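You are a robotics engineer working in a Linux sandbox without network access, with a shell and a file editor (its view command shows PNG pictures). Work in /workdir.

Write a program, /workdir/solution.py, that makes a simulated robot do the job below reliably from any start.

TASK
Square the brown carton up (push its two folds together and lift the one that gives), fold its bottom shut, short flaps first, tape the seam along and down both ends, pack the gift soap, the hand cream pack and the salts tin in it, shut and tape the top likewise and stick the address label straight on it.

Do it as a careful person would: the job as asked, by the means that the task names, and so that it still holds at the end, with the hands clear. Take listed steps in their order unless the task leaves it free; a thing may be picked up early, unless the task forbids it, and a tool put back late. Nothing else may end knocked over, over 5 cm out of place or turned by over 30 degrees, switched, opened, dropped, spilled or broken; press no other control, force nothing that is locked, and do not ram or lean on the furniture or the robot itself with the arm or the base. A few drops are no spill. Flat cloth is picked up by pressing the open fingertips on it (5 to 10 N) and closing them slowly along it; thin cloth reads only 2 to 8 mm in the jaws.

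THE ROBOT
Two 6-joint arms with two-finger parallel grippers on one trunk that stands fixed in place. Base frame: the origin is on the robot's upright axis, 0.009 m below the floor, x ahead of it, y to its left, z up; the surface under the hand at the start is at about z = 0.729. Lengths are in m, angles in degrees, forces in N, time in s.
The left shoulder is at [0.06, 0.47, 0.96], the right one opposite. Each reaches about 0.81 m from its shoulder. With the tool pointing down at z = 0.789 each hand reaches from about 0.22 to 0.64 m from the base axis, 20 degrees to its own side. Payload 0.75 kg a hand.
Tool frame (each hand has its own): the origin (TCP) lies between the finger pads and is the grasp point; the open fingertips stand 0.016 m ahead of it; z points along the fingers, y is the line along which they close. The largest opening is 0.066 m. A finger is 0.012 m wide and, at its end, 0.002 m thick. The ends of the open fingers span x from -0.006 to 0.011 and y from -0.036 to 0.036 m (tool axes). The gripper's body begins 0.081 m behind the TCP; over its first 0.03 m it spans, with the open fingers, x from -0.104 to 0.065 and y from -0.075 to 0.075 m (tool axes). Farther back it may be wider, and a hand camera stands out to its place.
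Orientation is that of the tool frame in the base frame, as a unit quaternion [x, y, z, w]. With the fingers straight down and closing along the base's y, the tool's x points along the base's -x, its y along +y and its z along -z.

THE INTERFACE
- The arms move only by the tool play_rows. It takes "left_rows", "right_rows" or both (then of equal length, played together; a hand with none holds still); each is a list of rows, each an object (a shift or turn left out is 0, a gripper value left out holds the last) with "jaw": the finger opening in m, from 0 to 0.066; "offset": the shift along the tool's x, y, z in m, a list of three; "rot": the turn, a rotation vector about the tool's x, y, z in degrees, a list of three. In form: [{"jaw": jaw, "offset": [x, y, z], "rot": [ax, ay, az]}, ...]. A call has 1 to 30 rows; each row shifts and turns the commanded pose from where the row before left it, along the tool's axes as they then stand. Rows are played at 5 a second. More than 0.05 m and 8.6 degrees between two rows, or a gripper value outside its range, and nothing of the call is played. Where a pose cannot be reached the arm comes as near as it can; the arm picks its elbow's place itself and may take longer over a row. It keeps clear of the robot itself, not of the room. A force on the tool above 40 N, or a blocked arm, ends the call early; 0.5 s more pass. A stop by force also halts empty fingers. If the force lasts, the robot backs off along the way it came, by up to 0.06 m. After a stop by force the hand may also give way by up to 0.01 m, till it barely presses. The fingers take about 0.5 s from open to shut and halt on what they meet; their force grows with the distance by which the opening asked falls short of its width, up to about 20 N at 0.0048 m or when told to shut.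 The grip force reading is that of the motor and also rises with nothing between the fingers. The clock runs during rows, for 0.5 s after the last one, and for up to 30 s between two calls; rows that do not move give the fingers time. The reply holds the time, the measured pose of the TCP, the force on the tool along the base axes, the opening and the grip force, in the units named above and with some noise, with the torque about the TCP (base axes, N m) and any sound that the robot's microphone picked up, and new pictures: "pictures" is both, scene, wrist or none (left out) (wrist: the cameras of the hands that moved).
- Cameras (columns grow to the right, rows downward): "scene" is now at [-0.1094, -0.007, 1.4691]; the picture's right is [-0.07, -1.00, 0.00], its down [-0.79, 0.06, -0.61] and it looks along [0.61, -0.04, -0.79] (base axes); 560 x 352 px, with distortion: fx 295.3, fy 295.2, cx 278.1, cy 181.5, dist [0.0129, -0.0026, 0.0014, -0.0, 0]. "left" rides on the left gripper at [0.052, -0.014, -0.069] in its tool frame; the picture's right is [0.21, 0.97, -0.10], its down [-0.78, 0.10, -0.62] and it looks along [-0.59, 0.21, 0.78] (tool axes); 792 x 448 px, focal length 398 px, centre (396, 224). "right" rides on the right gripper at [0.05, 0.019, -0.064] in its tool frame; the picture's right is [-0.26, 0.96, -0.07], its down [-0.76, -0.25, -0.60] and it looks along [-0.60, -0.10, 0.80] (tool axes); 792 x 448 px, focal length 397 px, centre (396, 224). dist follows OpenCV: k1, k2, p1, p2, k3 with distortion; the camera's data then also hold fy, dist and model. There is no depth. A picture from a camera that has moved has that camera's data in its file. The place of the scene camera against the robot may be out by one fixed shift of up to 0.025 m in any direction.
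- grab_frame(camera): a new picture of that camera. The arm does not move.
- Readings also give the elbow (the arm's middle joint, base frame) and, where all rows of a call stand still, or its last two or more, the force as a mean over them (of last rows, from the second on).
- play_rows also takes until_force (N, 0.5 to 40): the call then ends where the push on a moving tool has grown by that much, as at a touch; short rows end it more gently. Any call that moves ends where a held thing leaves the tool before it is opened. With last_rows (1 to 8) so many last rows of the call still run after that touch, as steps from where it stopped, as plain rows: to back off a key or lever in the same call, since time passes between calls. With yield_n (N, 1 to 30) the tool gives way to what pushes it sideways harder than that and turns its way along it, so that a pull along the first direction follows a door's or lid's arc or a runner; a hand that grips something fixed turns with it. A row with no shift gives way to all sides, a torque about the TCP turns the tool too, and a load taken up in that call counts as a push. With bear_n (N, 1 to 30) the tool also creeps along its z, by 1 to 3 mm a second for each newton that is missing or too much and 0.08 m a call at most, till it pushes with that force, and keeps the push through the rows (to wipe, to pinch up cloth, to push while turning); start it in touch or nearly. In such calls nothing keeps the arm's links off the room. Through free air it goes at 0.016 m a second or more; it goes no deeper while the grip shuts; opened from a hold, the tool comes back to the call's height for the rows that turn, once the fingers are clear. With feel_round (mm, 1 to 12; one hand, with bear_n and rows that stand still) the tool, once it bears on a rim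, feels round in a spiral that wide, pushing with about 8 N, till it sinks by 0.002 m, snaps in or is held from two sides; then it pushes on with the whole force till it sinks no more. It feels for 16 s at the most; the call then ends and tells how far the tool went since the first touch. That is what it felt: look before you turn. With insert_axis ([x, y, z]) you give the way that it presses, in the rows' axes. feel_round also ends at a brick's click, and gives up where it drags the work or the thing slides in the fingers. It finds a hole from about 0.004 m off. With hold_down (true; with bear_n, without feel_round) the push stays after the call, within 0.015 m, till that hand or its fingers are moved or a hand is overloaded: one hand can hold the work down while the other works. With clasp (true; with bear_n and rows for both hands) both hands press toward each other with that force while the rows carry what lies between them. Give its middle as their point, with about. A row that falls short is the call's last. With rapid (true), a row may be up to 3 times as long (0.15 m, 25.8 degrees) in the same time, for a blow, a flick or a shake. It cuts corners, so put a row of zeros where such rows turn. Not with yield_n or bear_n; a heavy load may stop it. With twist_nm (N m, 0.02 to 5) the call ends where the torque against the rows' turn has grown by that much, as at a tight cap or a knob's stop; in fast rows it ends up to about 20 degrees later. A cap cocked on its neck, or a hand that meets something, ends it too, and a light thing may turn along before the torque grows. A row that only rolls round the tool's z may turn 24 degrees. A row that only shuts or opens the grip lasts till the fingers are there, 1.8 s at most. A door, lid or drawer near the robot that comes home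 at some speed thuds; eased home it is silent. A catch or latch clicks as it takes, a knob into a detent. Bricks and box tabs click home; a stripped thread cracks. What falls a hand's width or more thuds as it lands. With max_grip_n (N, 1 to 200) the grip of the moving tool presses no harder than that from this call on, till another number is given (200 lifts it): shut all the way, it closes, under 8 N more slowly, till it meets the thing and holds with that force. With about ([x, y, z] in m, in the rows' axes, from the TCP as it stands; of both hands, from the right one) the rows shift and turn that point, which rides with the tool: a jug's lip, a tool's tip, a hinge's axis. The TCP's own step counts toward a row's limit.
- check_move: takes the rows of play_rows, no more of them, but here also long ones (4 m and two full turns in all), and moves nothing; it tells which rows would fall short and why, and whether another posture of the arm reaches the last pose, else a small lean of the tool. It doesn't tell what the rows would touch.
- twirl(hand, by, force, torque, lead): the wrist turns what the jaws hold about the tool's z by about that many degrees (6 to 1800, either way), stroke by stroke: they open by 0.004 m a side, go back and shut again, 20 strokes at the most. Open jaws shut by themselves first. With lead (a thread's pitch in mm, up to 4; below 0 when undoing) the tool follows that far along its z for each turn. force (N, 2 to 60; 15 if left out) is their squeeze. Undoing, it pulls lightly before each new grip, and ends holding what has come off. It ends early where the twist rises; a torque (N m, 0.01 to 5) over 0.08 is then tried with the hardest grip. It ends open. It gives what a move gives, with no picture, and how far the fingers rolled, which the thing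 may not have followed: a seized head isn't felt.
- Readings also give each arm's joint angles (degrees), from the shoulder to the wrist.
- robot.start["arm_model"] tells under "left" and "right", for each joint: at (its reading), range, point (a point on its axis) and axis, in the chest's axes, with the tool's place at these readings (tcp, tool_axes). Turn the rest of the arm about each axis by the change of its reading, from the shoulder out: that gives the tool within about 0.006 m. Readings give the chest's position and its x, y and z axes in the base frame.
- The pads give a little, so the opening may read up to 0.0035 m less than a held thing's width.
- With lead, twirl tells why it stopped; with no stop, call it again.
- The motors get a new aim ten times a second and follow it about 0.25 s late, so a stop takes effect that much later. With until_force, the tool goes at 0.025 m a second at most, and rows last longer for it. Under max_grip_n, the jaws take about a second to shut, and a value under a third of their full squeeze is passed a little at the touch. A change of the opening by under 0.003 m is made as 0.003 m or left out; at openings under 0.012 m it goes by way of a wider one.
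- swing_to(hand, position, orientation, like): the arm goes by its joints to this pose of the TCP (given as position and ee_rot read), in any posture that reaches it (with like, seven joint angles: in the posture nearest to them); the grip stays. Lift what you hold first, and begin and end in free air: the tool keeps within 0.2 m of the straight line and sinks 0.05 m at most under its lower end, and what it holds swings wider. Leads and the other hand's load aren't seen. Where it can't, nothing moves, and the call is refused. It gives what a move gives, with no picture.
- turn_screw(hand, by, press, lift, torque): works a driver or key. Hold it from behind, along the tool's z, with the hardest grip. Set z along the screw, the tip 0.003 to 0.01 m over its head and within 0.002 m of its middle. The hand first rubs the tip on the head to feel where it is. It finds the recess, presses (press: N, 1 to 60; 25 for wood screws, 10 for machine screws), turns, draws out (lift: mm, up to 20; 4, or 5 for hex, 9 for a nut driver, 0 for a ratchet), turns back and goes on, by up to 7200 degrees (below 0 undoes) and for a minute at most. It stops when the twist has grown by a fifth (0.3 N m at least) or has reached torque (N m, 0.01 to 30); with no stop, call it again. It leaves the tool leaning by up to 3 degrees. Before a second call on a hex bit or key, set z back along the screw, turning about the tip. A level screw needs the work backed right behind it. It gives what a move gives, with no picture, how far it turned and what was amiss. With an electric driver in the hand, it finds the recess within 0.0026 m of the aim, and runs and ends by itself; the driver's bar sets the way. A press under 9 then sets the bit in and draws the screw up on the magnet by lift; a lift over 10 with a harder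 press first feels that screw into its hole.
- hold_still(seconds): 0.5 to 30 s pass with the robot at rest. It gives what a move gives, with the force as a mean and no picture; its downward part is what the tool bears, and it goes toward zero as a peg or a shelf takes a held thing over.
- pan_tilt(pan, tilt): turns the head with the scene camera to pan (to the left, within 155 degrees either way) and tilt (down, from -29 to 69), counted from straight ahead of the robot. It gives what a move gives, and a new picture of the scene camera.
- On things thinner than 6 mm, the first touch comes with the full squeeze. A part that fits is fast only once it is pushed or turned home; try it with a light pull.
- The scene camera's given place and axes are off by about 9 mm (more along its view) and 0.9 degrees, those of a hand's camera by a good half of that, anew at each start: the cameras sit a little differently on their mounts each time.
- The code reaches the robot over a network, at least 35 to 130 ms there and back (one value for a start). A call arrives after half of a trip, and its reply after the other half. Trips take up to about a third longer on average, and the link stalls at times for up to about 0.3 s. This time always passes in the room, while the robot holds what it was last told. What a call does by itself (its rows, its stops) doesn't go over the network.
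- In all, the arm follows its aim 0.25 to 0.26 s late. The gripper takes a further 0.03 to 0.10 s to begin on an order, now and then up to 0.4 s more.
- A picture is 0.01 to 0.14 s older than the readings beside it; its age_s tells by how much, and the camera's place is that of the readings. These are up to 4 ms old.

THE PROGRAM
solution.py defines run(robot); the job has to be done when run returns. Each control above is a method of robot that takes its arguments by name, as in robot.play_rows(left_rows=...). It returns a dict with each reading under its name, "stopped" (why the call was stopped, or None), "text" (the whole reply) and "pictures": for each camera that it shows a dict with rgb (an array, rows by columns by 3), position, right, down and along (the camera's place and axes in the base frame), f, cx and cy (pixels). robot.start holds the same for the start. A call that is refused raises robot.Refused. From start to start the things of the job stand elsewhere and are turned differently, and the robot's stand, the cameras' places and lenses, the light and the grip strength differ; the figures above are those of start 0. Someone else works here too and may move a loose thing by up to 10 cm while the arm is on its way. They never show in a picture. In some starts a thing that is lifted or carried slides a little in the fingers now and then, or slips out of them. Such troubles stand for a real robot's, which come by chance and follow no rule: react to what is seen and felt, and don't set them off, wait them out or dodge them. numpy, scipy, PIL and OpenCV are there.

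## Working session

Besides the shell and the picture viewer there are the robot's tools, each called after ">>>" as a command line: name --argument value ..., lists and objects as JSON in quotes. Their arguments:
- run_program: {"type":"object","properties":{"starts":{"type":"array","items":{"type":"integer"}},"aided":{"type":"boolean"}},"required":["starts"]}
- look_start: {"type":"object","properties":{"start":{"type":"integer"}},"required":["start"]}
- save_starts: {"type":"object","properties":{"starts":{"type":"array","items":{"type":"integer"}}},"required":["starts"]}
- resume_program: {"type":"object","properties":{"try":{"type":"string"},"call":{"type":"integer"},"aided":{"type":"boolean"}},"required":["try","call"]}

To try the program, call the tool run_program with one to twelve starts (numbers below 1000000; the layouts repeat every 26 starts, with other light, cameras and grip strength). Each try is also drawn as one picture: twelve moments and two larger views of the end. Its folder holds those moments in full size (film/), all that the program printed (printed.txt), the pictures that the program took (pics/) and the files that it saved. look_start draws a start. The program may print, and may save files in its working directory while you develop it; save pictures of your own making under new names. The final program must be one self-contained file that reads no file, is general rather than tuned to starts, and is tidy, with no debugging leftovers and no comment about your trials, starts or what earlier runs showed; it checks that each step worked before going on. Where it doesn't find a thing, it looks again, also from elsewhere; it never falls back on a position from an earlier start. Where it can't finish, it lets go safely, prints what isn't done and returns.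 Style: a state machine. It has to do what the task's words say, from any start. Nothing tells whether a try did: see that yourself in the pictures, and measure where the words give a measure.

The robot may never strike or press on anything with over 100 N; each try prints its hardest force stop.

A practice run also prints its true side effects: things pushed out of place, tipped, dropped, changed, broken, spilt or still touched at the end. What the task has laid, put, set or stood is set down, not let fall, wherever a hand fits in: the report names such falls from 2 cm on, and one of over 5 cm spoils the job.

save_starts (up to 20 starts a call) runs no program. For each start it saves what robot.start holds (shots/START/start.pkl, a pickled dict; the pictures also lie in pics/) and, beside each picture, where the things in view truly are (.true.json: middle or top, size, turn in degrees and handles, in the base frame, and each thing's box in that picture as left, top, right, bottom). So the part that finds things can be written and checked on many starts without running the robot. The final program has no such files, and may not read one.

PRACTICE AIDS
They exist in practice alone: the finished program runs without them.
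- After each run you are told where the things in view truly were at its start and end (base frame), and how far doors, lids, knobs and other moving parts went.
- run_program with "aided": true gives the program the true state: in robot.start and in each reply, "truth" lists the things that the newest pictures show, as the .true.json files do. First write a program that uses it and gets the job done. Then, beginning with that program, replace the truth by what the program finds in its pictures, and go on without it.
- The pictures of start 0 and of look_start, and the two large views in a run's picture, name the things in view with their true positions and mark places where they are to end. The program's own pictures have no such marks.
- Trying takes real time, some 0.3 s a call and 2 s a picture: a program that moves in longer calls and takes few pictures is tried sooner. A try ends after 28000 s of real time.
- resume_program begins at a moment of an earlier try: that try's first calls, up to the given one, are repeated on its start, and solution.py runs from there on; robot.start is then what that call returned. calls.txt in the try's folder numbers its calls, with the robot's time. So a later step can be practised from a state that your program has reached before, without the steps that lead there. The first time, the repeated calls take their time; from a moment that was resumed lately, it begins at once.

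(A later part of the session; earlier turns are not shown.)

>>> run_program --starts '[104,105,106,107,108,109,110,111,112,113,114,115]'

```text
start 104: the program ran to its end; ended at 1117 s after 754 calls; force stops 0; side effects: none; picture: runs/084_start104/film.png
truly, at the start (base frame, m): brown carton middle [0.458, 0.033, 0.73], turned -91.0 degrees; gift soap middle [0.401, 0.359, 0.749], turned 91.0 degrees; brown carton inside top [0.413, 0.034, 0.807], turned -91.0 degrees; hand cream pack middle [0.465, 0.311, 0.751], turned 53.0 degrees; salts tin middle [0.511, 0.267, 0.757], turned 169.0 degrees; address label middle [0.424, -0.449, 0.812], turned -96.0 degrees; order tray middle [0.467, 0.329, 0.735], turned -131.0 degrees; brown carton left bottom flap middle [0.374, 0.07, 0.737], turned to 0.0 degrees (shut 90.0, open 0.0); brown carton left wall middle [0.459, 0.068, 0.737], turned to 2.0 degrees (shut 90.0, open 0.0); brown carton back bottom flap middle [0.367, -0.115, 0.74], turned to 0.0 degrees (shut 90.0, open 0.0); brown carton front bottom flap middle [0.369, 0.035, 0.73], turned to 0.0 degrees (shut 90.0, open 0.0); brown carton left top flap middle [0.544, 0.067, 0.737], turned to 0.0 degrees (shut 90.0, open 0.0); brown carton back wall middle [0.456, -0.117, 0.74], turned to 178.0 degrees (shut 90.0, open 0.0); brown carton front top flap middle [0.547, 0.032, 0.73], turned to 0.0 degrees (shut 90.0, open 0.0); carton leaflet middle [0.759, 0.266, 0.861], turned -96.0 degrees; red tape gun middle [0.432, -0.304, 0.766], turned -6.0 degrees
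truly, at the end (base frame, m): brown carton middle [0.428, 0.061, 0.781], turned -26.0 degrees; address label middle [0.392, -0.04, 0.834], turned -114.0 degrees; red tape gun middle [0.433, -0.303, 0.766], turned -5.0 degrees; brown carton back top flap middle [0.384, -0.046, 0.832], turned to 90.2 degrees (shut 90.0, open 0.0); brown carton back wall middle [0.368, -0.08, 0.781], turned to 92.6 degrees (shut 90.0, open 0.0); tape board middle [0.426, -0.379, 0.733], turned -96.0 degrees; brown carton left top flap middle [0.332, 0.024, 0.828], turned to 89.9 degrees (shut 90.0, open 0.0); label feeder middle [0.45, -0.452, 0.774], turned -96.0 degrees; brown carton front top flap middle [0.412, 0.027, 0.832], turned to 90.2 degrees (shut 90.0, open 0.0); brown carton right top flap middle [0.464, -0.043, 0.828], turned to 89.9 degrees (shut 90.0, open 0.0); order tray middle [0.467, 0.329, 0.735], turned -131.0 degrees; brown carton left wall middle [0.297, 0.039, 0.781], turned to 87.4 degrees (shut 90.0, open 0.0); brown carton right wall middle [0.499, -0.058, 0.781], turned to 87.4 degrees (shut 90.0, open 0.0); brown carton back bottom flap middle [0.384, -0.046, 0.73], turned to 90.0 degrees (shut 90.0, open 0.0)
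truly, parts that move: brown carton left bottom flap turns from 90 (shut) to 0 (open) degrees: 0 at the start, 0 to 144.8 on the way, 89.8 at the end; brown carton left wall turns from 90 (shut) to 0 (open) degrees: 2 at the start, 2 to 135 on the way, 87.4 at the end; brown carton back bottom flap turns from 90 (shut) to 0 (open) degrees: 0 at the start, -5.8 to 90.3 on the way, 90 at the end; brown carton front bottom flap turns from 90 (shut) to 0 (open) degrees: 0 at the start, 0 to 90.3 on the way, 90 at the end; brown carton left top flap turns from 90 (shut) to 0 (open) degrees: 0 at the start, 0 to 126.1 on the way, 89.9 at the end; brown carton back wall turns from 90 (shut) to 0 (open) degrees: 178 at the start, 45 to 178 on the way, 92.6 at the end; brown carton front top flap turns from 90 (shut) to 0 (open) degrees: 0 at the start, -1 to 90.3 on the way, 90.2 at the end; brown carton back top flap turns from 90 (shut) to 0 (open) degrees: 0 at the start, -3.5 to 90.3 on the way, 90.2 at the end

start 105: the program ran to its end; ended at 1151 s after 759 calls; force stops 0; side effects: none; picture: runs/084_start105/film.png
truly, at the start (base frame, m): gift soap middle [0.273, 0.364, 0.741], turned 58.0 degrees; brown carton inside top [0.375, 0.042, 0.799], turned -95.0 degrees; hand cream pack middle [0.344, 0.342, 0.744], turned -108.0 degrees; salts tin middle [0.418, 0.321, 0.748], turned 140.0 degrees; address label middle [0.447, -0.451, 0.804], turned -88.0 degrees; brown carton back bottom flap middle [0.319, -0.104, 0.731], turned to 0.0 degrees (shut 90.0, open 0.0); brown carton back wall middle [0.407, -0.111, 0.731], turned to 178.0 degrees (shut 90.0, open 0.0); brown carton front bottom flap middle [0.331, 0.045, 0.722],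 turned to 0.0 degrees (shut 90.0, open 0.0); brown carton left bottom flap middle [0.338, 0.08, 0.729], turned to 0.0 degrees (shut 90.0, open 0.0); brown carton left wall middle [0.422, 0.073, 0.729], turned to 2.0 degrees (shut 90.0, open 0.0); brown carton back top flap middle [0.496, -0.118, 0.731], turned to 0.0 degrees (shut 90.0, open 0.0); brown carton front top flap middle [0.508, 0.031, 0.722], turned to 0.0 degrees (shut 90.0, open 0.0); order tray middle [0.355, 0.344, 0.726], turned -114.0 degrees; brown carton left top flap middle [0.507, 0.067, 0.729], turned to 0.0 degrees (shut 90.0, open 0.0); carton leaflet middle [0.697, 0.324, 0.853], turned -83.0 degrees; red tape gun middle [0.436, -0.306, 0.757], turned 2.0 degrees
truly, at the end (base frame, m): brown carton middle [0.425, 0.055, 0.773], turned -26.0 degrees; address label middle [0.389, -0.048, 0.825], turned -115.0 degrees; red tape gun middle [0.433, -0.308, 0.757], turned 2.0 degrees; brown carton back top flap middle [0.381, -0.052, 0.823], turned to 90.2 degrees (shut 90.0, open 0.0); order tray middle [0.355, 0.344, 0.726], turned -114.0 degrees; brown carton back wall middle [0.364, -0.086, 0.773], turned to 92.6 degrees (shut 90.0, open 0.0); brown carton left top flap middle [0.329, 0.018, 0.82], turned to 89.9 degrees (shut 90.0, open 0.0); tape board middle [0.44, -0.381, 0.724], turned -88.0 degrees; brown carton front top flap middle [0.408, 0.021, 0.823], turned to 90.2 degrees (shut 90.0, open 0.0); label feeder middle [0.473, -0.45, 0.766], turned -88.0 degrees; brown carton right top flap middle [0.46, -0.049, 0.82], turned to 89.9 degrees (shut 90.0, open 0.0); brown carton left wall middle [0.294, 0.032, 0.773], turned to 87.4 degrees (shut 90.0, open 0.0); brown carton right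 wall middle [0.495, -0.064, 0.773], turned to 87.4 degrees (shut 90.0, open 0.0); brown carton back bottom flap middle [0.381, -0.052, 0.722], turned to 90.0 degrees (shut 90.0, open 0.0)
truly, parts that move: brown carton back bottom flap turns from 90 (shut) to 0 (open) degrees: 0 at the start, -4.8 to 90.3 on the way, 90 at the end; brown carton back wall turns from 90 (shut) to 0 (open) degrees: 178 at the start, 45 to 178 on the way, 92.6 at the end; brown carton front bottom flap turns from 90 (shut) to 0 (open) degrees: 0 at the start, 0 to 90.3 on the way, 90 at the end; brown carton left bottom flap turns from 90 (shut) to 0 (open) degrees: 0 at the start, 0 to 145.4 on the way, 89.8 at the end; brown carton left wall turns from 90 (shut) to 0 (open) degrees: 2 at the start, 2 to 135 on the way, 87.4 at the end; brown carton back top flap turns from 90 (shut) to 0 (open) degrees: 0 at the start, -2.7 to 90.3 on the way, 90.2 at the end; brown carton front top flap turns from 90 (shut) to 0 (open) degrees: 0 at the start, -0.4 to 90.3 on the way, 90.2 at the end; brown carton left top flap turns from 90 (shut) to 0 (open) degrees: 0 at the start, 0 to 126.8 on the way, 89.9 at the end

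start 106: the program ran to its end; ended at 1191 s after 763 calls; force stops 0; side effects: none; picture: runs/084_start106/film.png
truly, at the start (base frame, m): brown carton middle [0.437, 0.075, 0.727], turned -108.0 degrees; gift soap middle [0.531, 0.278, 0.745], turned 168.0 degrees; brown carton inside top [0.395, 0.089, 0.803], turned -108.0 degrees; hand cream pack middle [0.46, 0.292, 0.745], turned -97.0 degrees; salts tin middle [0.393, 0.302, 0.751], turned -108.0 degrees; address label middle [0.436, -0.504, 0.808], turned -89.0 degrees; order tray middle [0.457, 0.289, 0.731], turned 81.0 degrees; brown carton left bottom flap middle [0.368, 0.135, 0.733], turned to 0.0 degrees (shut 90.0, open 0.0); brown carton left wall middle [0.448, 0.109, 0.733], turned to 2.0 degrees (shut 90.0, open 0.0); carton leaflet middle [0.73, 0.271, 0.857], turned -92.0 degrees; brown carton left top flap middle [0.529, 0.082, 0.733], turned to 0.0 degrees (shut 90.0, open 0.0); brown carton front bottom flap middle [0.353, 0.103, 0.727], turned to 0.0 degrees (shut 90.0, open 0.0); brown carton back bottom flap middle [0.306, -0.04, 0.736], turned to 0.0 degrees (shut 90.0, open 0.0); brown carton back wall middle [0.391, -0.067, 0.736], turned to 178.0 degrees (shut 90.0, open 0.0); brown carton front top flap middle [0.522, 0.048, 0.727], turned to 0.0 degrees (shut 90.0, open 0.0); brown carton back top flap middle [0.475, -0.095, 0.736], turned to 0.0 degrees (shut 90.0, open 0.0)
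truly, at the end (base frame, m): brown carton middle [0.399, 0.032, 0.777], turned -25.0 degrees; address label middle [0.365, -0.069, 0.83], turned -115.0 degrees; red tape gun middle [0.428, -0.359, 0.762], turned 2.0 degrees; brown carton left top flap middle [0.304, -0.008, 0.824], turned to 89.9 degrees (shut 90.0, open 0.0); brown carton back top flap middle [0.357, -0.076, 0.828], turned to 90.2 degrees (shut 90.0, open 0.0); brown carton front top flap middle [0.384, -0.003, 0.828], turned to 90.2 degrees (shut 90.0, open 0.0); brown carton back wall middle [0.342, -0.111, 0.777], turned to 92.6 degrees (shut 90.0, open 0.0); order tray middle [0.457, 0.289, 0.731], turned 81.0 degrees; brown carton left wall middle [0.269, 0.007, 0.777], turned to 87.4 degrees (shut 90.0, open 0.0); tape board middle [0.431, -0.434, 0.729], turned -89.0 degrees; brown carton right top flap middle [0.437, -0.072, 0.824], turned to 89.9 degrees (shut 90.0, open 0.0); label feeder middle [0.462, -0.503, 0.77], turned -89.0 degrees; brown carton right wall middle [0.472, -0.086, 0.777], turned to 87.4 degrees (shut 90.0, open 0.0); brown carton back bottom flap middle [0.357, -0.076, 0.727], turned to 90.0 degrees (shut 90.0, open 0.0)
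truly, parts that move: brown carton left bottom flap turns from 90 (shut) to 0 (open) degrees: 0 at the start, 0 to 145.4 on the way, 89.8 at the end; brown carton left wall turns from 90 (shut) to 0 (open) degrees: 2 at the start, 2 to 135 on the way, 87.4 at the end; brown carton left top flap turns from 90 (shut) to 0 (open) degrees: 0 at the start, 0 to 127.4 on the way, 89.9 at the end; brown carton front bottom flap turns from 90 (shut) to 0 (open) degrees: 0 at the start, 0 to 90.3 on the way, 90 at the end; brown carton back bottom flap turns from 90 (shut) to 0 (open) degrees: 0 at the start, -5.5 to 90.3 on the way, 90 at the end; brown carton back wall turns from 90 (shut) to 0 (open) degrees: 178 at the start, 45 to 178 on the way, 92.6 at the end; brown carton front top flap turns from 90 (shut) to 0 (open) degrees: 0 at the start, 0 to 90.3 on the way, 90.2 at the end; brown carton back top flap turns from 90 (shut) to 0 (open) degrees: 0 at the start, -2.9 to 90.3 on the way, 90.2 at the end

start 107: the program ran to its end; ended at 1185 s after 750 calls; force stops 0; side effects: none; picture: runs/084_start107/film.png
truly, at the start (base frame, m): brown carton middle [0.4, 0.085, 0.726], turned -79.0 degrees; gift soap middle [0.499, 0.449, 0.744], turned -167.0 degrees; brown carton inside top [0.357, 0.077, 0.803], turned -79.0 degrees; hand cream pack middle [0.502, 0.371, 0.746], turned -11.0 degrees; salts tin middle [0.494, 0.311, 0.751], turned 159.0 degrees; address label middle [0.439, -0.412, 0.808], turned -84.0 degrees; brown carton back bottom flap middle [0.341, -0.079, 0.735], turned to 0.0 degrees (shut 90.0, open 0.0); order tray middle [0.502, 0.373, 0.73], turned 172.0 degrees; brown carton back wall middle [0.429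, -0.062, 0.735], turned to 178.0 degrees (shut 90.0, open 0.0); brown carton front bottom flap middle [0.313, 0.068, 0.726], turned to 0.0 degrees (shut 90.0, open 0.0); brown carton left bottom flap middle [0.31, 0.104, 0.733], turned to 0.0 degrees (shut 90.0, open 0.0); brown carton back top flap middle [0.516, -0.045, 0.735], turned to 0.0 degrees (shut 90.0, open 0.0); brown carton left wall middle [0.394, 0.12, 0.733], turned to 2.0 degrees (shut 90.0, open 0.0); red tape gun middle [0.417, -0.268, 0.761], turned 6.0 degrees; brown carton left top flap middle [0.477, 0.136, 0.733], turned to 0.0 degrees (shut 90.0, open 0.0); brown carton front top flap middle [0.488, 0.102, 0.726], turned to 0.0 degrees (shut 90.0, open 0.0)
truly, at the end (base frame, m): brown carton middle [0.417, 0.054, 0.777], turned -25.0 degrees; address label middle [0.381, -0.05, 0.829], turned -113.0 degrees; red tape gun middle [0.417, -0.269, 0.761], turned 5.0 degrees; brown carton left top flap middle [0.322, 0.015, 0.824], turned to 89.9 degrees (shut 90.0, open 0.0); brown carton back top flap middle [0.375, -0.054, 0.827], turned to 90.2 degrees (shut 90.0, open 0.0); brown carton front top flap middle [0.402, 0.019, 0.827], turned to 90.2 degrees (shut 90.0, open 0.0); label feeder middle [0.464, -0.409, 0.77], turned -84.0 degrees; tape board middle [0.426, -0.343, 0.728], turned -84.0 degrees; brown carton back wall middle [0.36, -0.088, 0.777], turned to 92.6 degrees (shut 90.0, open 0.0); brown carton left wall middle [0.287, 0.029, 0.777], turned to 87.4 degrees (shut 90.0, open 0.0); brown carton right top flap middle [0.455, -0.049, 0.824], turned to 89.9 degrees (shut 90.0, open 0.0); order tray middle [0.502, 0.373, 0.73], turned 172.0 degrees; brown carton right wall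 middle [0.49, -0.064, 0.777], turned to 87.4 degrees (shut 90.0, open 0.0); brown carton back bottom flap middle [0.375, -0.054, 0.726], turned to 90.0 degrees (shut 90.0, open 0.0)
truly, parts that move: brown carton back bottom flap turns from 90 (shut) to 0 (open) degrees: 0 at the start, -6.4 to 90.3 on the way, 90 at the end; brown carton back wall turns from 90 (shut) to 0 (open) degrees: 178 at the start, 45 to 178 on the way, 92.6 at the end; brown carton front bottom flap turns from 90 (shut) to 0 (open) degrees: 0 at the start, -0.2 to 90.3 on the way, 90 at the end; brown carton left bottom flap turns from 90 (shut) to 0 (open) degrees: 0 at the start, 0 to 144.3 on the way, 89.8 at the end; brown carton back top flap turns from 90 (shut) to 0 (open) degrees: 0 at the start, -3.6 to 90.3 on the way, 90.2 at the end; brown carton left wall turns from 90 (shut) to 0 (open) degrees: 2 at the start, 2 to 135 on the way, 87.4 at the end; brown carton left top flap turns from 90 (shut) to 0 (open) degrees: 0 at the start, 0 to 127.4 on the way, 89.9 at the end; brown carton front top flap turns from 90 (shut) to 0 (open) degrees: 0 at the start, 0 to 90.3 on the way, 90.2 at the end

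start 108: the program ran to its end; ended at 1206 s after 753 calls; force stops 0; side effects: none; picture: runs/084_start108/film.png
truly, at the start (base frame, m): brown carton middle [0.431, 0.143, 0.718], turned -101.0 degrees; gift soap middle [0.48, 0.373, 0.737], turned -151.0 degrees; brown carton inside top [0.387, 0.152, 0.795], turned -101.0 degrees; hand cream pack middle [0.434, 0.428, 0.739], turned -137.0 degrees; salts tin middle [0.391, 0.481, 0.744], turned -116.0 degrees; address label middle [0.482, -0.368, 0.8], turned -93.0 degrees; brown carton back bottom flap middle [0.316, 0.012, 0.728], turned to 0.0 degrees (shut 90.0, open 0.0); brown carton back wall middle [0.404, -0.004, 0.728], turned to 178.0 degrees (shut 90.0, open 0.0); brown carton left bottom flap middle [0.354, 0.193, 0.725], turned to 0.0 degrees (shut 90.0, open 0.0); order tray middle [0.44, 0.438, 0.723], turned 38.0 degrees; brown carton front bottom flap middle [0.344, 0.16, 0.718], turned to 0.0 degrees (shut 90.0, open 0.0); brown carton back top flap middle [0.491, -0.02, 0.728], turned to 0.0 degrees (shut 90.0, open 0.0); brown carton left wall middle [0.438, 0.178, 0.725], turned to 2.0 degrees (shut 90.0, open 0.0); red tape gun middle [0.482, -0.222, 0.754], turned -3.0 degrees; brown carton front top flap middle [0.518, 0.127, 0.718], turned to 0.0 degrees (shut 90.0, open 0.0); brown carton left top flap middle [0.521, 0.162, 0.725], turned to 0.0 degrees (shut 90.0, open 0.0)
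truly, at the end (base frame, m): brown carton middle [0.423, 0.075, 0.769], turned -25.0 degrees; address label middle [0.387, -0.025, 0.822], turned -114.0 degrees; brown carton back top flap middle [0.38, -0.033, 0.82], turned to 90.2 degrees (shut 90.0, open 0.0); brown carton left top flap middle [0.327, 0.036, 0.816], turned to 89.9 degrees (shut 90.0, open 0.0); red tape gun middle [0.479, -0.224, 0.754], turned -2.0 degrees; brown carton back wall middle [0.364, -0.067, 0.769], turned to 92.5 degrees (shut 90.0, open 0.0); label feeder middle [0.508, -0.369, 0.762], turned -93.0 degrees; brown carton front top flap middle [0.407, 0.04, 0.82], turned to 90.2 degrees (shut 90.0, open 0.0); tape board middle [0.48, -0.298, 0.721], turned -93.0 degrees; brown carton left wall middle [0.292, 0.051, 0.769], turned to 87.5 degrees (shut 90.0, open 0.0); brown carton right top flap middle [0.46, -0.029, 0.816], turned to 89.9 degrees (shut 90.0, open 0.0); order tray middle [0.44, 0.438, 0.723], turned 38.0 degrees; brown carton right wall middle [0.495, -0.043, 0.769], turned to 87.5 degrees (shut 90.0, open 0.0)
truly, parts that move: brown carton back bottom flap turns from 90 (shut) to 0 (open) degrees: 0 at the start, -5.4 to 90.3 on the way, 90 at the end; brown carton back wall turns from 90 (shut) to 0 (open) degrees: 178 at the start, 45.8 to 178 on the way, 92.5 at the end; brown carton left bottom flap turns from 90 (shut) to 0 (open) degrees: 0 at the start, 0 to 145.1 on the way, 89.8 at the end; brown carton front bottom flap turns from 90 (shut) to 0 (open) degrees: 0 at the start, 0 to 90.3 on the way, 90 at the end; brown carton back top flap turns from 90 (shut) to 0 (open) degrees: 0 at the start, -1.5 to 90.3 on the way, 90.2 at the end; brown carton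 left wall turns from 90 (shut) to 0 (open) degrees: 2 at the start, 2 to 134.2 on the way, 87.5 at the end; brown carton front top flap turns from 90 (shut) to 0 (open) degrees: 0 at the start, 0 to 90.3 on the way, 90.2 at the end; brown carton left top flap turns from 90 (shut) to 0 (open) degrees: 0 at the start, 0 to 128.1 on the way, 89.9 at the end

start 109: the program ran to its end; ended at 1130 s after 753 calls; force stops 0; side effects: none; picture: runs/084_start109/film.png
truly, at the start (base frame, m): brown carton middle [0.402, 0.048, 0.716], turned -101.0 degrees; gift soap middle [0.486, 0.334, 0.734], turned -88.0 degrees; brown carton inside top [0.358, 0.056, 0.793], turned -101.0 degrees; hand cream pack middle [0.37, 0.352, 0.736], turned -81.0 degrees; salts tin middle [0.312, 0.325, 0.741], turned -119.0 degrees; address label middle [0.43, -0.434, 0.798], turned -96.0 degrees; brown carton back wall middle [0.375, -0.099, 0.725], turned to 178.0 degrees (shut 90.0, open 0.0); brown carton back bottom flap middle [0.287, -0.083, 0.725], turned to 0.0 degrees (shut 90.0, open 0.0); brown carton back top flap middle [0.462, -0.115, 0.725], turned to 0.0 degrees (shut 90.0, open 0.0); order tray middle [0.392, 0.346, 0.72], turned 92.0 degrees; brown carton front bottom flap middle [0.315, 0.064, 0.716], turned to 0.0 degrees (shut 90.0, open 0.0); brown carton left wall middle [0.408, 0.083, 0.723], turned to 2.0 degrees (shut 90.0, open 0.0); brown carton left bottom flap middle [0.325, 0.098, 0.723], turned to 0.0 degrees (shut 90.0, open 0.0); brown carton front top flap middle [0.489, 0.032, 0.716], turned to 0.0 degrees (shut 90.0, open 0.0); brown carton left top flap middle [0.492, 0.067, 0.723], turned to 0.0 degrees (shut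 90.0, open 0.0); red tape gun middle [0.439, -0.289, 0.751], turned -6.0 degrees
truly, at the end (base frame, m): brown carton middle [0.42, 0.059, 0.767], turned -26.0 degrees; address label middle [0.386, -0.041, 0.819], turned -114.0 degrees; red tape gun middle [0.435, -0.284, 0.751], turned -3.0 degrees; order tray middle [0.392, 0.346, 0.72], turned 92.0 degrees; brown carton left top flap middle [0.324, 0.021, 0.814], turned to 89.9 degrees (shut 90.0, open 0.0); brown carton back top flap middle [0.377, -0.048, 0.817], turned to 90.1 degrees (shut 90.0, open 0.0); brown carton front top flap middle [0.404, 0.024, 0.817], turned to 90.2 degrees (shut 90.0, open 0.0); label feeder middle [0.456, -0.437, 0.76], turned -96.0 degrees; tape board middle [0.432, -0.364, 0.718], turned -96.0 degrees; brown carton back wall middle [0.36, -0.083, 0.767], turned to 92.6 degrees (shut 90.0, open 0.0); brown carton left wall middle [0.289, 0.036, 0.767], turned to 87.4 degrees (shut 90.0, open 0.0); brown carton right top flap middle [0.456, -0.045, 0.814], turned to 89.9 degrees (shut 90.0, open 0.0); brown carton right wall middle [0.491, -0.06, 0.767], turned to 87.4 degrees (shut 90.0, open 0.0); carton leaflet middle [0.674, 0.369, 0.847], turned -88.0 degrees
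truly, parts that move: brown carton back wall turns from 90 (shut) to 0 (open) degrees: 178 at the start, 45 to 178 on the way, 92.6 at the end; brown carton back bottom flap turns from 90 (shut) to 0 (open) degrees: 0 at the start, -2.8 to 90.3 on the way, 90 at the end; brown carton back top flap turns from 90 (shut) to 0 (open) degrees: 0 at the start, -2.8 to 90.2 on the way, 90.1 at the end; brown carton front bottom flap turns from 90 (shut) to 0 (open) degrees: 0 at the start, 0 to 90.3 on the way, 90 at the end; brown carton left wall turns from 90 (shut) to 0 (open) degrees: 2 at the start, 2 to 135 on the way, 87.4 at the end; brown carton left bottom flap turns from 90 (shut) to 0 (open) degrees: 0 at the start, 0 to 145 on the way, 89.8 at the end; brown carton front top flap turns from 90 (shut) to 0 (open) degrees: 0 at the start, -0.2 to 90.3 on the way, 90.2 at the end; brown carton left top flap turns from 90 (shut) to 0 (open) degrees: 0 at the start, 0 to 126 on the way, 89.9 at the end

start 110: the program ran to its end; ended at 1181 s after 753 calls; force stops 0; side effects: none; picture: runs/084_start110/film.png
truly, at the start (base frame, m): brown carton middle [0.425, 0.067, 0.725], turned -88.0 degrees; gift soap middle [0.527, 0.392, 0.745], turned -29.0 degrees; brown carton inside top [0.38, 0.066, 0.802], turned -88.0 degrees; hand cream pack middle [0.502, 0.33, 0.747], turned -36.0 degrees; salts tin middle [0.436, 0.286, 0.751], turned -50.0 degrees; address label middle [0.47, -0.418, 0.806], turned -86.0 degrees; brown carton back bottom flap middle [0.341, -0.085, 0.734], turned to 0.0 degrees (shut 90.0, open 0.0); order tray middle [0.496, 0.343, 0.73], turned 134.0 degrees; brown carton back wall middle [0.429, -0.082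, 0.734], turned to 178.0 degrees (shut 90.0, open 0.0); brown carton front bottom flap middle [0.336, 0.065, 0.725], turned to 0.0 degrees (shut 90.0, open 0.0); brown carton left bottom flap middle [0.339, 0.1, 0.732], turned to 0.0 degrees (shut 90.0, open 0.0); brown carton left wall middle [0.424, 0.102, 0.732], turned to 2.0 degrees (shut 90.0, open 0.0); brown carton back top flap middle [0.518, -0.08, 0.734], turned to 0.0 degrees (shut 90.0, open 0.0); brown carton left top flap middle [0.509, 0.105, 0.732], turned to 0.0 degrees (shut 90.0, open 0.0); brown carton front top flap middle [0.513, 0.07, 0.725], turned to 0.0 degrees (shut 90.0, open 0.0); red tape gun middle [0.453, -0.273, 0.76], turned 4.0 degrees
truly, at the end (base frame, m): brown carton middle [0.423, 0.052, 0.776], turned -26.0 degrees; address label middle [0.388, -0.049, 0.828], turned -117.0 degrees; brown carton left top flap middle [0.327, 0.015, 0.823], turned to 89.9 degrees (shut 90.0, open 0.0); brown carton front top flap middle [0.406, 0.018, 0.826], turned to 90.2 degrees (shut 90.0, open 0.0); red tape gun middle [0.463, -0.28, 0.76], turned 4.0 degrees; brown carton back top flap middle [0.378, -0.054, 0.826], turned to 90.2 degrees (shut 90.0, open 0.0); brown carton left wall middle [0.291, 0.031, 0.776], turned to 87.4 degrees (shut 90.0, open 0.0); brown carton back wall middle [0.361, -0.089, 0.776], turned to 92.6 degrees (shut 90.0, open 0.0); label feeder middle [0.496, -0.416, 0.769], turned -86.0 degrees; tape board middle [0.46, -0.348, 0.727], turned -86.0 degrees; order tray middle [0.496, 0.343, 0.73], turned 134.0 degrees; brown carton right top flap middle [0.458, -0.052, 0.823], turned to 89.9 degrees (shut 90.0, open 0.0); brown carton right wall middle [0.493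, -0.067, 0.776], turned to 87.4 degrees (shut 90.0, open 0.0); brown carton back bottom flap middle [0.378, -0.054, 0.725], turned to 90.0 degrees (shut 90.0, open 0.0)
truly, parts that move: brown carton back bottom flap turns from 90 (shut) to 0 (open) degrees: 0 at the start, -5.4 to 90.3 on the way, 90 at the end; brown carton back wall turns from 90 (shut) to 0 (open) degrees: 178 at the start, 45 to 178 on the way, 92.6 at the end; brown carton front bottom flap turns from 90 (shut) to 0 (open) degrees: 0 at the start, 0 to 90.3 on the way, 90 at the end; brown carton left bottom flap turns from 90 (shut) to 0 (open) degrees: 0 at the start, 0 to 144 on the way, 89.8 at the end; brown carton left wall turns from 90 (shut) to 0 (open) degrees: 2 at the start, 2 to 135 on the way, 87.4 at the end; brown carton back top flap turns from 90 (shut) to 0 (open) degrees: 0 at the start, -0.3 to 90.3 on the way, 90.2 at the end; brown carton left top flap turns from 90 (shut) to 0 (open) degrees: 0 at the start, 0 to 127.3 on the way, 89.9 at the end; brown carton front top flap turns from 90 (shut) to 0 (open) degrees: 0 at the start, -0.5 to 90.3 on the way, 90.2 at the end

start 111: the program ran to its end; ended at 1239 s after 802 calls; force stops 0; side effects: none; picture: runs/084_start111/film.png
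truly, at the start (base frame, m): brown carton middle [0.464, 0.043, 0.718], turned -86.0 degrees; gift soap middle [0.418, 0.239, 0.737], turned -161.0 degrees; brown carton inside top [0.42, 0.04, 0.795], turned -86.0 degrees; hand cream pack middle [0.37, 0.306, 0.738], turned -147.0 degrees; salts tin middle [0.331, 0.403, 0.743], turned -54.0 degrees; address label middle [0.542, -0.44, 0.8], turned -86.0 degrees; order tray middle [0.38, 0.322, 0.723], turned 22.0 degrees; carton leaflet middle [0.704, 0.288, 0.849], turned -85.0 degrees; brown carton back bottom flap middle [0.386, -0.113, 0.728], turned to 0.0 degrees (shut 90.0, open 0.0); brown carton left wall middle [0.462, 0.078, 0.725], turned to 2.0 degrees (shut 90.0, open 0.0); brown carton left top flap middle [0.547, 0.083, 0.725], turned to 0.0 degrees (shut 90.0, open 0.0); brown carton left bottom flap middle [0.377, 0.072, 0.725], turned to 0.0 degrees (shut 90.0, open 0.0); brown carton front bottom flap middle [0.376, 0.037, 0.718], turned to 0.0 degrees (shut 90.0, open 0.0); brown carton back wall middle [0.474, -0.107, 0.728], turned to 178.0 degrees (shut 90.0, open 0.0); brown carton front top flap middle [0.553, 0.048, 0.718], turned to 0.0 degrees (shut 90.0, open 0.0); brown carton back top flap middle [0.563, -0.101, 0.728], turned to 0.0 degrees (shut 90.0, open 0.0)
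truly, at the end (base frame, m): brown carton middle [0.418, 0.058, 0.769], turned -26.0 degrees; address label middle [0.379, -0.045, 0.822], turned -116.0 degrees; order tray middle [0.38, 0.322, 0.723], turned 22.0 degrees; brown carton left top flap middle [0.322, 0.021, 0.816], turned to 89.9 degrees (shut 90.0, open 0.0); brown carton back top flap middle [0.374, -0.049, 0.82], turned to 90.2 degrees (shut 90.0, open 0.0); brown carton front top flap middle [0.402, 0.023, 0.82], turned to 90.2 degrees (shut 90.0, open 0.0); brown carton back wall middle [0.358, -0.083, 0.769], turned to 92.6 degrees (shut 90.0, open 0.0); brown carton left wall middle [0.287, 0.036, 0.769], turned to 87.4 degrees (shut 90.0, open 0.0); brown carton right top flap middle [0.454, -0.046, 0.816], turned to 89.9 degrees (shut 90.0, open 0.0); red tape gun middle [0.524, -0.294, 0.754], turned 5.0 degrees; tape board middle [0.531, -0.37, 0.721], turned -86.0 degrees; brown carton right wall middle [0.489, -0.061, 0.769], turned to 87.4 degrees (shut 90.0, open 0.0); label feeder middle [0.568, -0.438, 0.762], turned -85.0 degrees; carton leaflet middle [0.704, 0.288, 0.849], turned -85.0 degrees
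truly, parts that move: brown carton back bottom flap turns from 90 (shut) to 0 (open) degrees: 0 at the start, -5.2 to 90.4 on the way, 90 at the end; brown carton left wall turns from 90 (shut) to 0 (open) degrees: 2 at the start, 2 to 135 on the way, 87.4 at the end; brown carton left top flap turns from 90 (shut) to 0 (open) degrees: 0 at the start, 0 to 126.9 on the way, 89.9 at the end; brown carton left bottom flap turns from 90 (shut) to 0 (open) degrees: 0 at the start, 0 to 147.7 on the way, 89.8 at the end; brown carton front bottom flap turns from 90 (shut) to 0 (open) degrees: 0 at the start, 0 to 90.3 on the way, 90 at the end; brown carton back wall turns from 90 (shut) to 0 (open) degrees: 178 at the start, 45 to 178 on the way, 92.6 at the end; brown carton front top flap turns from 90 (shut) to 0 (open) degrees: 0 at the start, 0 to 90.3 on the way, 90.2 at the end; brown carton back top flap turns from 90 (shut) to 0 (open) degrees: 0 at the start, -2.5 to 90.3 on the way, 90.2 at the end

start 112: the program ran to its end; ended at 1114 s after 749 calls; force stops 0; side effects: none; picture: runs/084_start112/film.png
truly, at the start (base frame, m): brown carton middle [0.4, 0.066, 0.721], turned -102.0 degrees; gift soap middle [0.569, 0.361, 0.741], turned -28.0 degrees; brown carton inside top [0.356, 0.076, 0.798], turned -102.0 degrees; hand cream pack middle [0.489, 0.373, 0.742], turned -104.0 degrees; salts tin middle [0.412, 0.334, 0.748], turned 90.0 degrees; address label middle [0.424, -0.439, 0.803], turned -97.0 degrees; brown carton back wall middle [0.368, -0.08, 0.73], turned to 178.0 degrees (shut 90.0, open 0.0); brown carton back bottom flap middle [0.281, -0.061, 0.73], turned to 0.0 degrees (shut 90.0, open 0.0);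 brown carton back top flap middle [0.454, -0.099, 0.73], turned to 0.0 degrees (shut 90.0, open 0.0); brown carton front bottom flap middle [0.313, 0.085, 0.721], turned to 0.0 degrees (shut 90.0, open 0.0); brown carton left wall middle [0.407, 0.1, 0.728], turned to 2.0 degrees (shut 90.0, open 0.0); brown carton left bottom flap middle [0.324, 0.118, 0.728], turned to 0.0 degrees (shut 90.0, open 0.0); order tray middle [0.491, 0.369, 0.725], turned 95.0 degrees; brown carton front top flap middle [0.486, 0.047, 0.721], turned to 0.0 degrees (shut 90.0, open 0.0); brown carton left top flap middle [0.49, 0.082, 0.728], turned to 0.0 degrees (shut 90.0, open 0.0); red tape gun middle [0.435, -0.294, 0.757], turned -7.0 degrees
truly, at the end (base frame, m): brown carton middle [0.43, 0.054, 0.772], turned -26.0 degrees; address label middle [0.394, -0.051, 0.825], turned -117.0 degrees; red tape gun middle [0.438, -0.292, 0.757], turned -6.0 degrees; brown carton left top flap middle [0.333, 0.018, 0.819], turned to 89.9 degrees (shut 90.0, open 0.0); brown carton front top flap middle [0.413, 0.02, 0.823], turned to 90.2 degrees (shut 90.0, open 0.0); brown carton back top flap middle [0.384, -0.052, 0.823], turned to 90.2 degrees (shut 90.0, open 0.0); label feeder middle [0.45, -0.442, 0.765], turned -97.0 degrees; tape board middle [0.428, -0.369, 0.724], turned -97.0 degrees; brown carton back wall middle [0.367, -0.086, 0.772], turned to 92.5 degrees (shut 90.0, open 0.0); brown carton left wall middle [0.298, 0.034, 0.772], turned to 87.5 degrees (shut 90.0, open 0.0); brown carton right top flap middle [0.464, -0.05, 0.819], turned to 89.9 degrees (shut 90.0, open 0.0); order tray middle [0.491, 0.369, 0.725], turned 95.0 degrees; brown carton right wall middle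 [0.499, -0.066, 0.772], turned to 87.5 degrees (shut 90.0, open 0.0); brown carton back bottom flap middle [0.384, -0.052, 0.721], turned to 90.0 degrees (shut 90.0, open 0.0)
truly, parts that move: brown carton back wall turns from 90 (shut) to 0 (open) degrees: 178 at the start, 45 to 178 on the way, 92.5 at the end; brown carton back bottom flap turns from 90 (shut) to 0 (open) degrees: 0 at the start, -5.4 to 90.3 on the way, 90 at the end; brown carton back top flap turns from 90 (shut) to 0 (open) degrees: 0 at the start, -3.6 to 90.3 on the way, 90.2 at the end; brown carton front bottom flap turns from 90 (shut) to 0 (open) degrees: 0 at the start, -0.4 to 90.3 on the way, 90 at the end; brown carton left wall turns from 90 (shut) to 0 (open) degrees: 2 at the start, 2 to 135 on the way, 87.5 at the end; brown carton left bottom flap turns from 90 (shut) to 0 (open) degrees: 0 at the start, 0 to 145.4 on the way, 89.8 at the end; brown carton front top flap turns from 90 (shut) to 0 (open) degrees: 0 at the start, 0 to 90.3 on the way, 90.2 at the end; brown carton left top flap turns from 90 (shut) to 0 (open) degrees: 0 at the start, 0 to 124.6 on the way, 89.9 at the end

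start 113: the program ran to its end; ended at 1113 s after 754 calls; force stops 0; side effects: none; picture: runs/084_start113/film.png
truly, at the start (base frame, m): brown carton middle [0.427, 0.105, 0.718], turned -81.0 degrees; gift soap middle [0.427, 0.485, 0.736], turned 48.0 degrees; brown carton inside top [0.383, 0.099, 0.795], turned -81.0 degrees; hand cream pack middle [0.485, 0.41, 0.738], turned 15.0 degrees; salts tin middle [0.465, 0.346, 0.744], turned 7.0 degrees; address label middle [0.512, -0.41, 0.799], turned -92.0 degrees; brown carton back bottom flap middle [0.362, -0.056, 0.727], turned to 0.0 degrees (shut 90.0, open 0.0); brown carton front bottom flap middle [0.339, 0.092, 0.718], turned to 0.0 degrees (shut 90.0, open 0.0); order tray middle [0.464, 0.421, 0.722], turned -159.0 degrees; brown carton left bottom flap middle [0.337, 0.127, 0.724], turned to 0.0 degrees (shut 90.0, open 0.0); brown carton back wall middle [0.45, -0.043, 0.727], turned to 178.0 degrees (shut 90.0, open 0.0); brown carton left wall middle [0.421, 0.14, 0.724], turned to 2.0 degrees (shut 90.0, open 0.0); brown carton back top flap middle [0.537, -0.029, 0.727], turned to 0.0 degrees (shut 90.0, open 0.0); brown carton front top flap middle [0.514, 0.119, 0.718], turned to 0.0 degrees (shut 90.0, open 0.0); brown carton left top flap middle [0.505, 0.153, 0.724], turned to 0.0 degrees (shut 90.0, open 0.0); red tape gun middle [0.51, -0.265, 0.753], turned -2.0 degrees
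truly, at the end (base frame, m): brown carton middle [0.42, 0.054, 0.769], turned -26.0 degrees; address label middle [0.38, -0.042, 0.821], turned -116.0 degrees; brown carton left top flap middle [0.324, 0.017, 0.815], turned to 89.9 degrees (shut 90.0, open 0.0); brown carton back top flap middle [0.376, -0.052, 0.819], turned to 90.2 degrees (shut 90.0, open 0.0); brown carton front top flap middle [0.403, 0.02, 0.819], turned to 90.2 degrees (shut 90.0, open 0.0); brown carton back wall middle [0.359, -0.087, 0.769], turned to 92.5 degrees (shut 90.0, open 0.0); brown carton left wall middle [0.289, 0.032, 0.769], turned to 87.5 degrees (shut 90.0, open 0.0); brown carton right top flap middle [0.455, -0.049, 0.815], turned to 89.9 degrees (shut 90.0, open 0.0); red tape gun middle [0.513, -0.262, 0.753], turned -1.0 degrees; tape board middle [0.509, -0.34, 0.72], turned -92.0 degrees; label feeder middle [0.538, -0.411, 0.762], turned -92.0 degrees; order tray middle [0.464, 0.421, 0.722], turned -159.0 degrees; brown carton right wall middle [0.49, -0.065, 0.769], turned to 87.5 degrees (shut 90.0, open 0.0); brown carton back bottom flap middle [0.376, -0.052, 0.718], turned to 90.0 degrees (shut 90.0, open 0.0)
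truly, parts that move: brown carton back bottom flap turns from 90 (shut) to 0 (open) degrees: 0 at the start, -5.2 to 90.3 on the way, 90 at the end; brown carton front bottom flap turns from 90 (shut) to 0 (open) degrees: 0 at the start, 0 to 90.3 on the way, 90 at the end; brown carton left bottom flap turns from 90 (shut) to 0 (open) degrees: 0 at the start, 0 to 145.7 on the way, 89.7 at the end; brown carton back wall turns from 90 (shut) to 0 (open) degrees: 178 at the start, 46 to 178 on the way, 92.5 at the end; brown carton left wall turns from 90 (shut) to 0 (open) degrees: 2 at the start, 2 to 134 on the way, 87.5 at the end; brown carton back top flap turns from 90 (shut) to 0 (open) degrees: 0 at the start, -4.3 to 90.3 on the way, 90.2 at the end; brown carton front top flap turns from 90 (shut) to 0 (open) degrees: 0 at the start, 0 to 90.3 on the way, 90.2 at the end; brown carton left top flap turns from 90 (shut) to 0 (open) degrees: 0 at the start, 0 to 125.6 on the way, 89.9 at the end

start 114: the program ran to its end; ended at 1142 s after 754 calls; force stops 0; side effects: none; picture: runs/084_start114/film.png
truly, at the start (base frame, m): brown carton middle [0.465, 0.023, 0.726], turned -103.0 degrees; gift soap middle [0.503, 0.253, 0.746], turned -4.0 degrees; brown carton inside top [0.421, 0.033, 0.803], turned -103.0 degrees; hand cream pack middle [0.469, 0.314, 0.745], turned -165.0 degrees; salts tin middle [0.455, 0.402, 0.753], turned -43.0 degrees; address label middle [0.472, -0.461, 0.808], turned -104.0 degrees; order tray middle [0.492, 0.318, 0.73], turned 22.0 degrees; brown carton back bottom flap middle [0.344, -0.103, 0.735], turned to 0.0 degrees (shut 90.0, open 0.0); brown carton front bottom flap middle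 [0.378, 0.043, 0.726], turned to 0.0 degrees (shut 90.0, open 0.0); brown carton back wall middle [0.43, -0.123, 0.735], turned to 178.0 degrees (shut 90.0, open 0.0); brown carton left bottom flap middle [0.39, 0.076, 0.733], turned to 0.0 degrees (shut 90.0, open 0.0); brown carton left wall middle [0.473, 0.057, 0.733], turned to 2.0 degrees (shut 90.0, open 0.0); brown carton back top flap middle [0.517, -0.143, 0.735], turned to 0.0 degrees (shut 90.0, open 0.0); carton leaflet middle [0.818, 0.274, 0.857], turned -96.0 degrees; brown carton left top flap middle [0.555, 0.038, 0.733], turned to 0.0 degrees (shut 90.0, open 0.0); brown carton front top flap middle [0.551, 0.003, 0.726], turned to 0.0 degrees (shut 90.0, open 0.0)
truly, at the end (base frame, m): brown carton middle [0.403, 0.064, 0.777], turned -23.0 degrees; address label middle [0.372, -0.039, 0.829], turned -112.0 degrees; brown carton back top flap middle [0.365, -0.045, 0.827], turned to 90.2 degrees (shut 90.0, open 0.0); brown carton back wall middle [0.35, -0.08, 0.777], turned to 92.6 degrees (shut 90.0, open 0.0); brown carton left top flap middle [0.309, 0.022, 0.824], turned to 89.9 degrees (shut 90.0, open 0.0); brown carton front top flap middle [0.388, 0.029, 0.827], turned to 90.2 degrees (shut 90.0, open 0.0); red tape gun middle [0.5, -0.318, 0.761], turned -12.0 degrees; brown carton right top flap middle [0.444, -0.038, 0.824], turned to 89.9 degrees (shut 90.0, open 0.0); brown carton left wall middle [0.273, 0.035, 0.777], turned to 87.4 degrees (shut 90.0, open 0.0); tape board middle [0.484, -0.392, 0.728], turned -104.0 degrees; order tray middle [0.492, 0.318, 0.73], turned 22.0 degrees; label feeder middle [0.497, -0.468, 0.77], turned -105.0 degrees; brown carton right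 wall middle [0.48, -0.051, 0.777], turned to 87.4 degrees (shut 90.0, open 0.0); brown carton back bottom flap middle [0.365, -0.045, 0.726], turned to 90.0 degrees (shut 90.0, open 0.0); brown carton front bottom flap middle [0.388, 0.029, 0.726], turned to 90.0 degrees (shut 90.0, open 0.0)
truly, parts that move: brown carton back bottom flap turns from 90 (shut) to 0 (open) degrees: 0 at the start, -4 to 90.3 on the way, 90 at the end; brown carton front bottom flap turns from 90 (shut) to 0 (open) degrees: 0 at the start, 0 to 90.3 on the way, 90 at the end; brown carton back wall turns from 90 (shut) to 0 (open) degrees: 178 at the start, 45 to 178 on the way, 92.6 at the end; brown carton left bottom flap turns from 90 (shut) to 0 (open) degrees: 0 at the start, 0 to 142.7 on the way, 89.8 at the end; brown carton left wall turns from 90 (shut) to 0 (open) degrees: 2 at the start, 2 to 135 on the way, 87.4 at the end; brown carton back top flap turns from 90 (shut) to 0 (open) degrees: 0 at the start, -2.2 to 90.3 on the way, 90.2 at the end; brown carton left top flap turns from 90 (shut) to 0 (open) degrees: 0 at the start, 0 to 125.1 on the way, 89.9 at the end; brown carton front top flap turns from 90 (shut) to 0 (open) degrees: 0 at the start, 0 to 90.3 on the way, 90.2 at the end

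start 115: the program ran to its end; ended at 1163 s after 777 calls; force stops 0; side effects: none; picture: runs/084_start115/film.png
truly, at the start (base frame, m): brown carton middle [0.39, 0.122, 0.719], turned -108.0 degrees; gift soap middle [0.418, 0.353, 0.739], turned -169.0 degrees; brown carton inside top [0.347, 0.136, 0.795], turned -108.0 degrees; hand cream pack middle [0.406, 0.417, 0.739], turned -176.0 degrees; salts tin middle [0.41, 0.491, 0.744], turned 168.0 degrees; address label middle [0.492, -0.392, 0.8], turned -80.0 degrees; brown carton back bottom flap middle [0.258, 0.008, 0.728], turned to 0.0 degrees (shut 90.0, open 0.0); brown carton back wall middle [0.342, -0.021, 0.728], turned to 178.0 degrees (shut 90.0, open 0.0); brown carton front bottom flap middle [0.305, 0.15, 0.719], turned to 0.0 degrees (shut 90.0, open 0.0); brown carton back top flap middle [0.426, -0.049, 0.728], turned to 0.0 degrees (shut 90.0, open 0.0); brown carton left bottom flap middle [0.32, 0.182, 0.725], turned to 0.0 degrees (shut 90.0, open 0.0); brown carton left wall middle [0.401, 0.155, 0.725], turned to 2.0 degrees (shut 90.0, open 0.0); brown carton front top flap middle [0.474, 0.094, 0.719], turned to 0.0 degrees (shut 90.0, open 0.0); brown carton left top flap middle [0.481, 0.128, 0.725], turned to 0.0 degrees (shut 90.0, open 0.0); order tray middle [0.425, 0.398, 0.723], turned 5.0 degrees; red tape gun middle [0.459, -0.251, 0.754], turned 10.0 degrees
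truly, at the end (base frame, m): brown carton middle [0.431, 0.052, 0.769], turned -25.0 degrees; address label middle [0.394, -0.047, 0.822], turned -115.0 degrees; brown carton left top flap middle [0.335, 0.013, 0.816], turned to 89.9 degrees (shut 90.0, open 0.0); brown carton front top flap middle [0.415, 0.017, 0.82], turned to 90.2 degrees (shut 90.0, open 0.0); red tape gun middle [0.458, -0.252, 0.754], turned 11.0 degrees; brown carton back top flap middle [0.388, -0.056, 0.82], turned to 90.2 degrees (shut 90.0, open 0.0); brown carton left wall middle [0.3, 0.027, 0.769], turned to 87.4 degrees (shut 90.0, open 0.0); order tray middle [0.425, 0.398, 0.723], turned 5.0 degrees; brown carton back wall middle [0.372, -0.091, 0.769], turned to 92.6 degrees (shut 90.0, open 0.0); label feeder middle [0.517, -0.388, 0.762], turned -79.0 degrees; tape board middle [0.474, -0.324, 0.721], turned -80.0 degrees; brown carton right top flap middle [0.468, -0.052, 0.816], turned to 89.9 degrees (shut 90.0, open 0.0); brown carton right wall middle [0.503, -0.066, 0.769], turned to 87.4 degrees (shut 90.0, open 0.0); brown carton back bottom flap middle [0.388, -0.056, 0.719], turned to 90.0 degrees (shut 90.0, open 0.0)
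truly, parts that move: brown carton back bottom flap turns from 90 (shut) to 0 (open) degrees: 0 at the start, -7 to 90.3 on the way, 90 at the end; brown carton back wall turns from 90 (shut) to 0 (open) degrees: 178 at the start, 45.7 to 178 on the way, 92.6 at the end; brown carton front bottom flap turns from 90 (shut) to 0 (open) degrees: 0 at the start, -0.4 to 90.3 on the way, 90 at the end; brown carton back top flap turns from 90 (shut) to 0 (open) degrees: 0 at the start, -1.7 to 90.3 on the way, 90.2 at the end; brown carton left bottom flap turns from 90 (shut) to 0 (open) degrees: 0 at the start, 0 to 144.8 on the way, 89.8 at the end; brown carton left wall turns from 90 (shut) to 0 (open) degrees: 2 at the start, 2 to 134.3 on the way, 87.4 at the end; brown carton front top flap turns from 90 (shut) to 0 (open) degrees: 0 at the start, -0.3 to 90.3 on the way, 90.2 at the end; brown carton left top flap turns from 90 (shut) to 0 (open) degrees: 0 at the start, 0 to 127.5 on the way, 89.9 at the end
```

```bash
cd /workdir; for d in runs/084_start*; do echo "$d: $(cat $d/printed.txt | tr '\n' ';' | cut -c1-200) $(grep -h 'heard\|TROUBLE\|REFUSED' $d/log.txt | cut -c1-70 | tr '\n' ';' | cut -c1-260)"; grep -h "inside" $d/log.txt | awk '{printf $NF" "}'; grep -o "== [a-z_]*" $d/log.txt | sort | uniq -c | awk '$1>2 && $3!~/good$/ || $1>3 {printf $3":"$1" "}'; echo; done; ./py vd.py 84
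```

```text
runs/084_start104:  [315] heard snap;[635] heard snap;
0.00 0.61 0.90 make_room:3 
runs/084_start105:  [317] heard snap;[635] heard snap;
0.33 0.62 0.80 
runs/084_start106:  [318] heard snap;[642] heard snap;
0.24 0.75 0.80 make_room:3 
runs/084_start107:  [310] heard rip, snap;[631] heard snap;
0.28 0.62 0.92 
runs/084_start108:  [316] heard snap;[634] heard rip, snap;
0.56 0.69 0.90 make_room:3 
runs/084_start109:  [307] heard snap;[632] heard snap;
0.49 0.65 0.26 
runs/084_start110:  [304] heard rip, snap;[636] heard snap;
0.30 0.74 0.87 take_gun:3 
runs/084_start111:  [357] heard snap;[682] heard snap;
0.49 0.65 0.30 fold_short_flaps:4 
runs/084_start112:  [313] heard snap;[633] heard snap;
0.39 0.59 0.89 
runs/084_start113:  [302] heard snap;[635] heard snap;
0.59 0.56 0.91 
runs/084_start114:  [306] heard snap;[639] heard snap;
0.31 0.21 0.91 
runs/084_start115:  [329] heard snap;[664] heard snap;
0.51 0.60 0.90 make_room:3 
```

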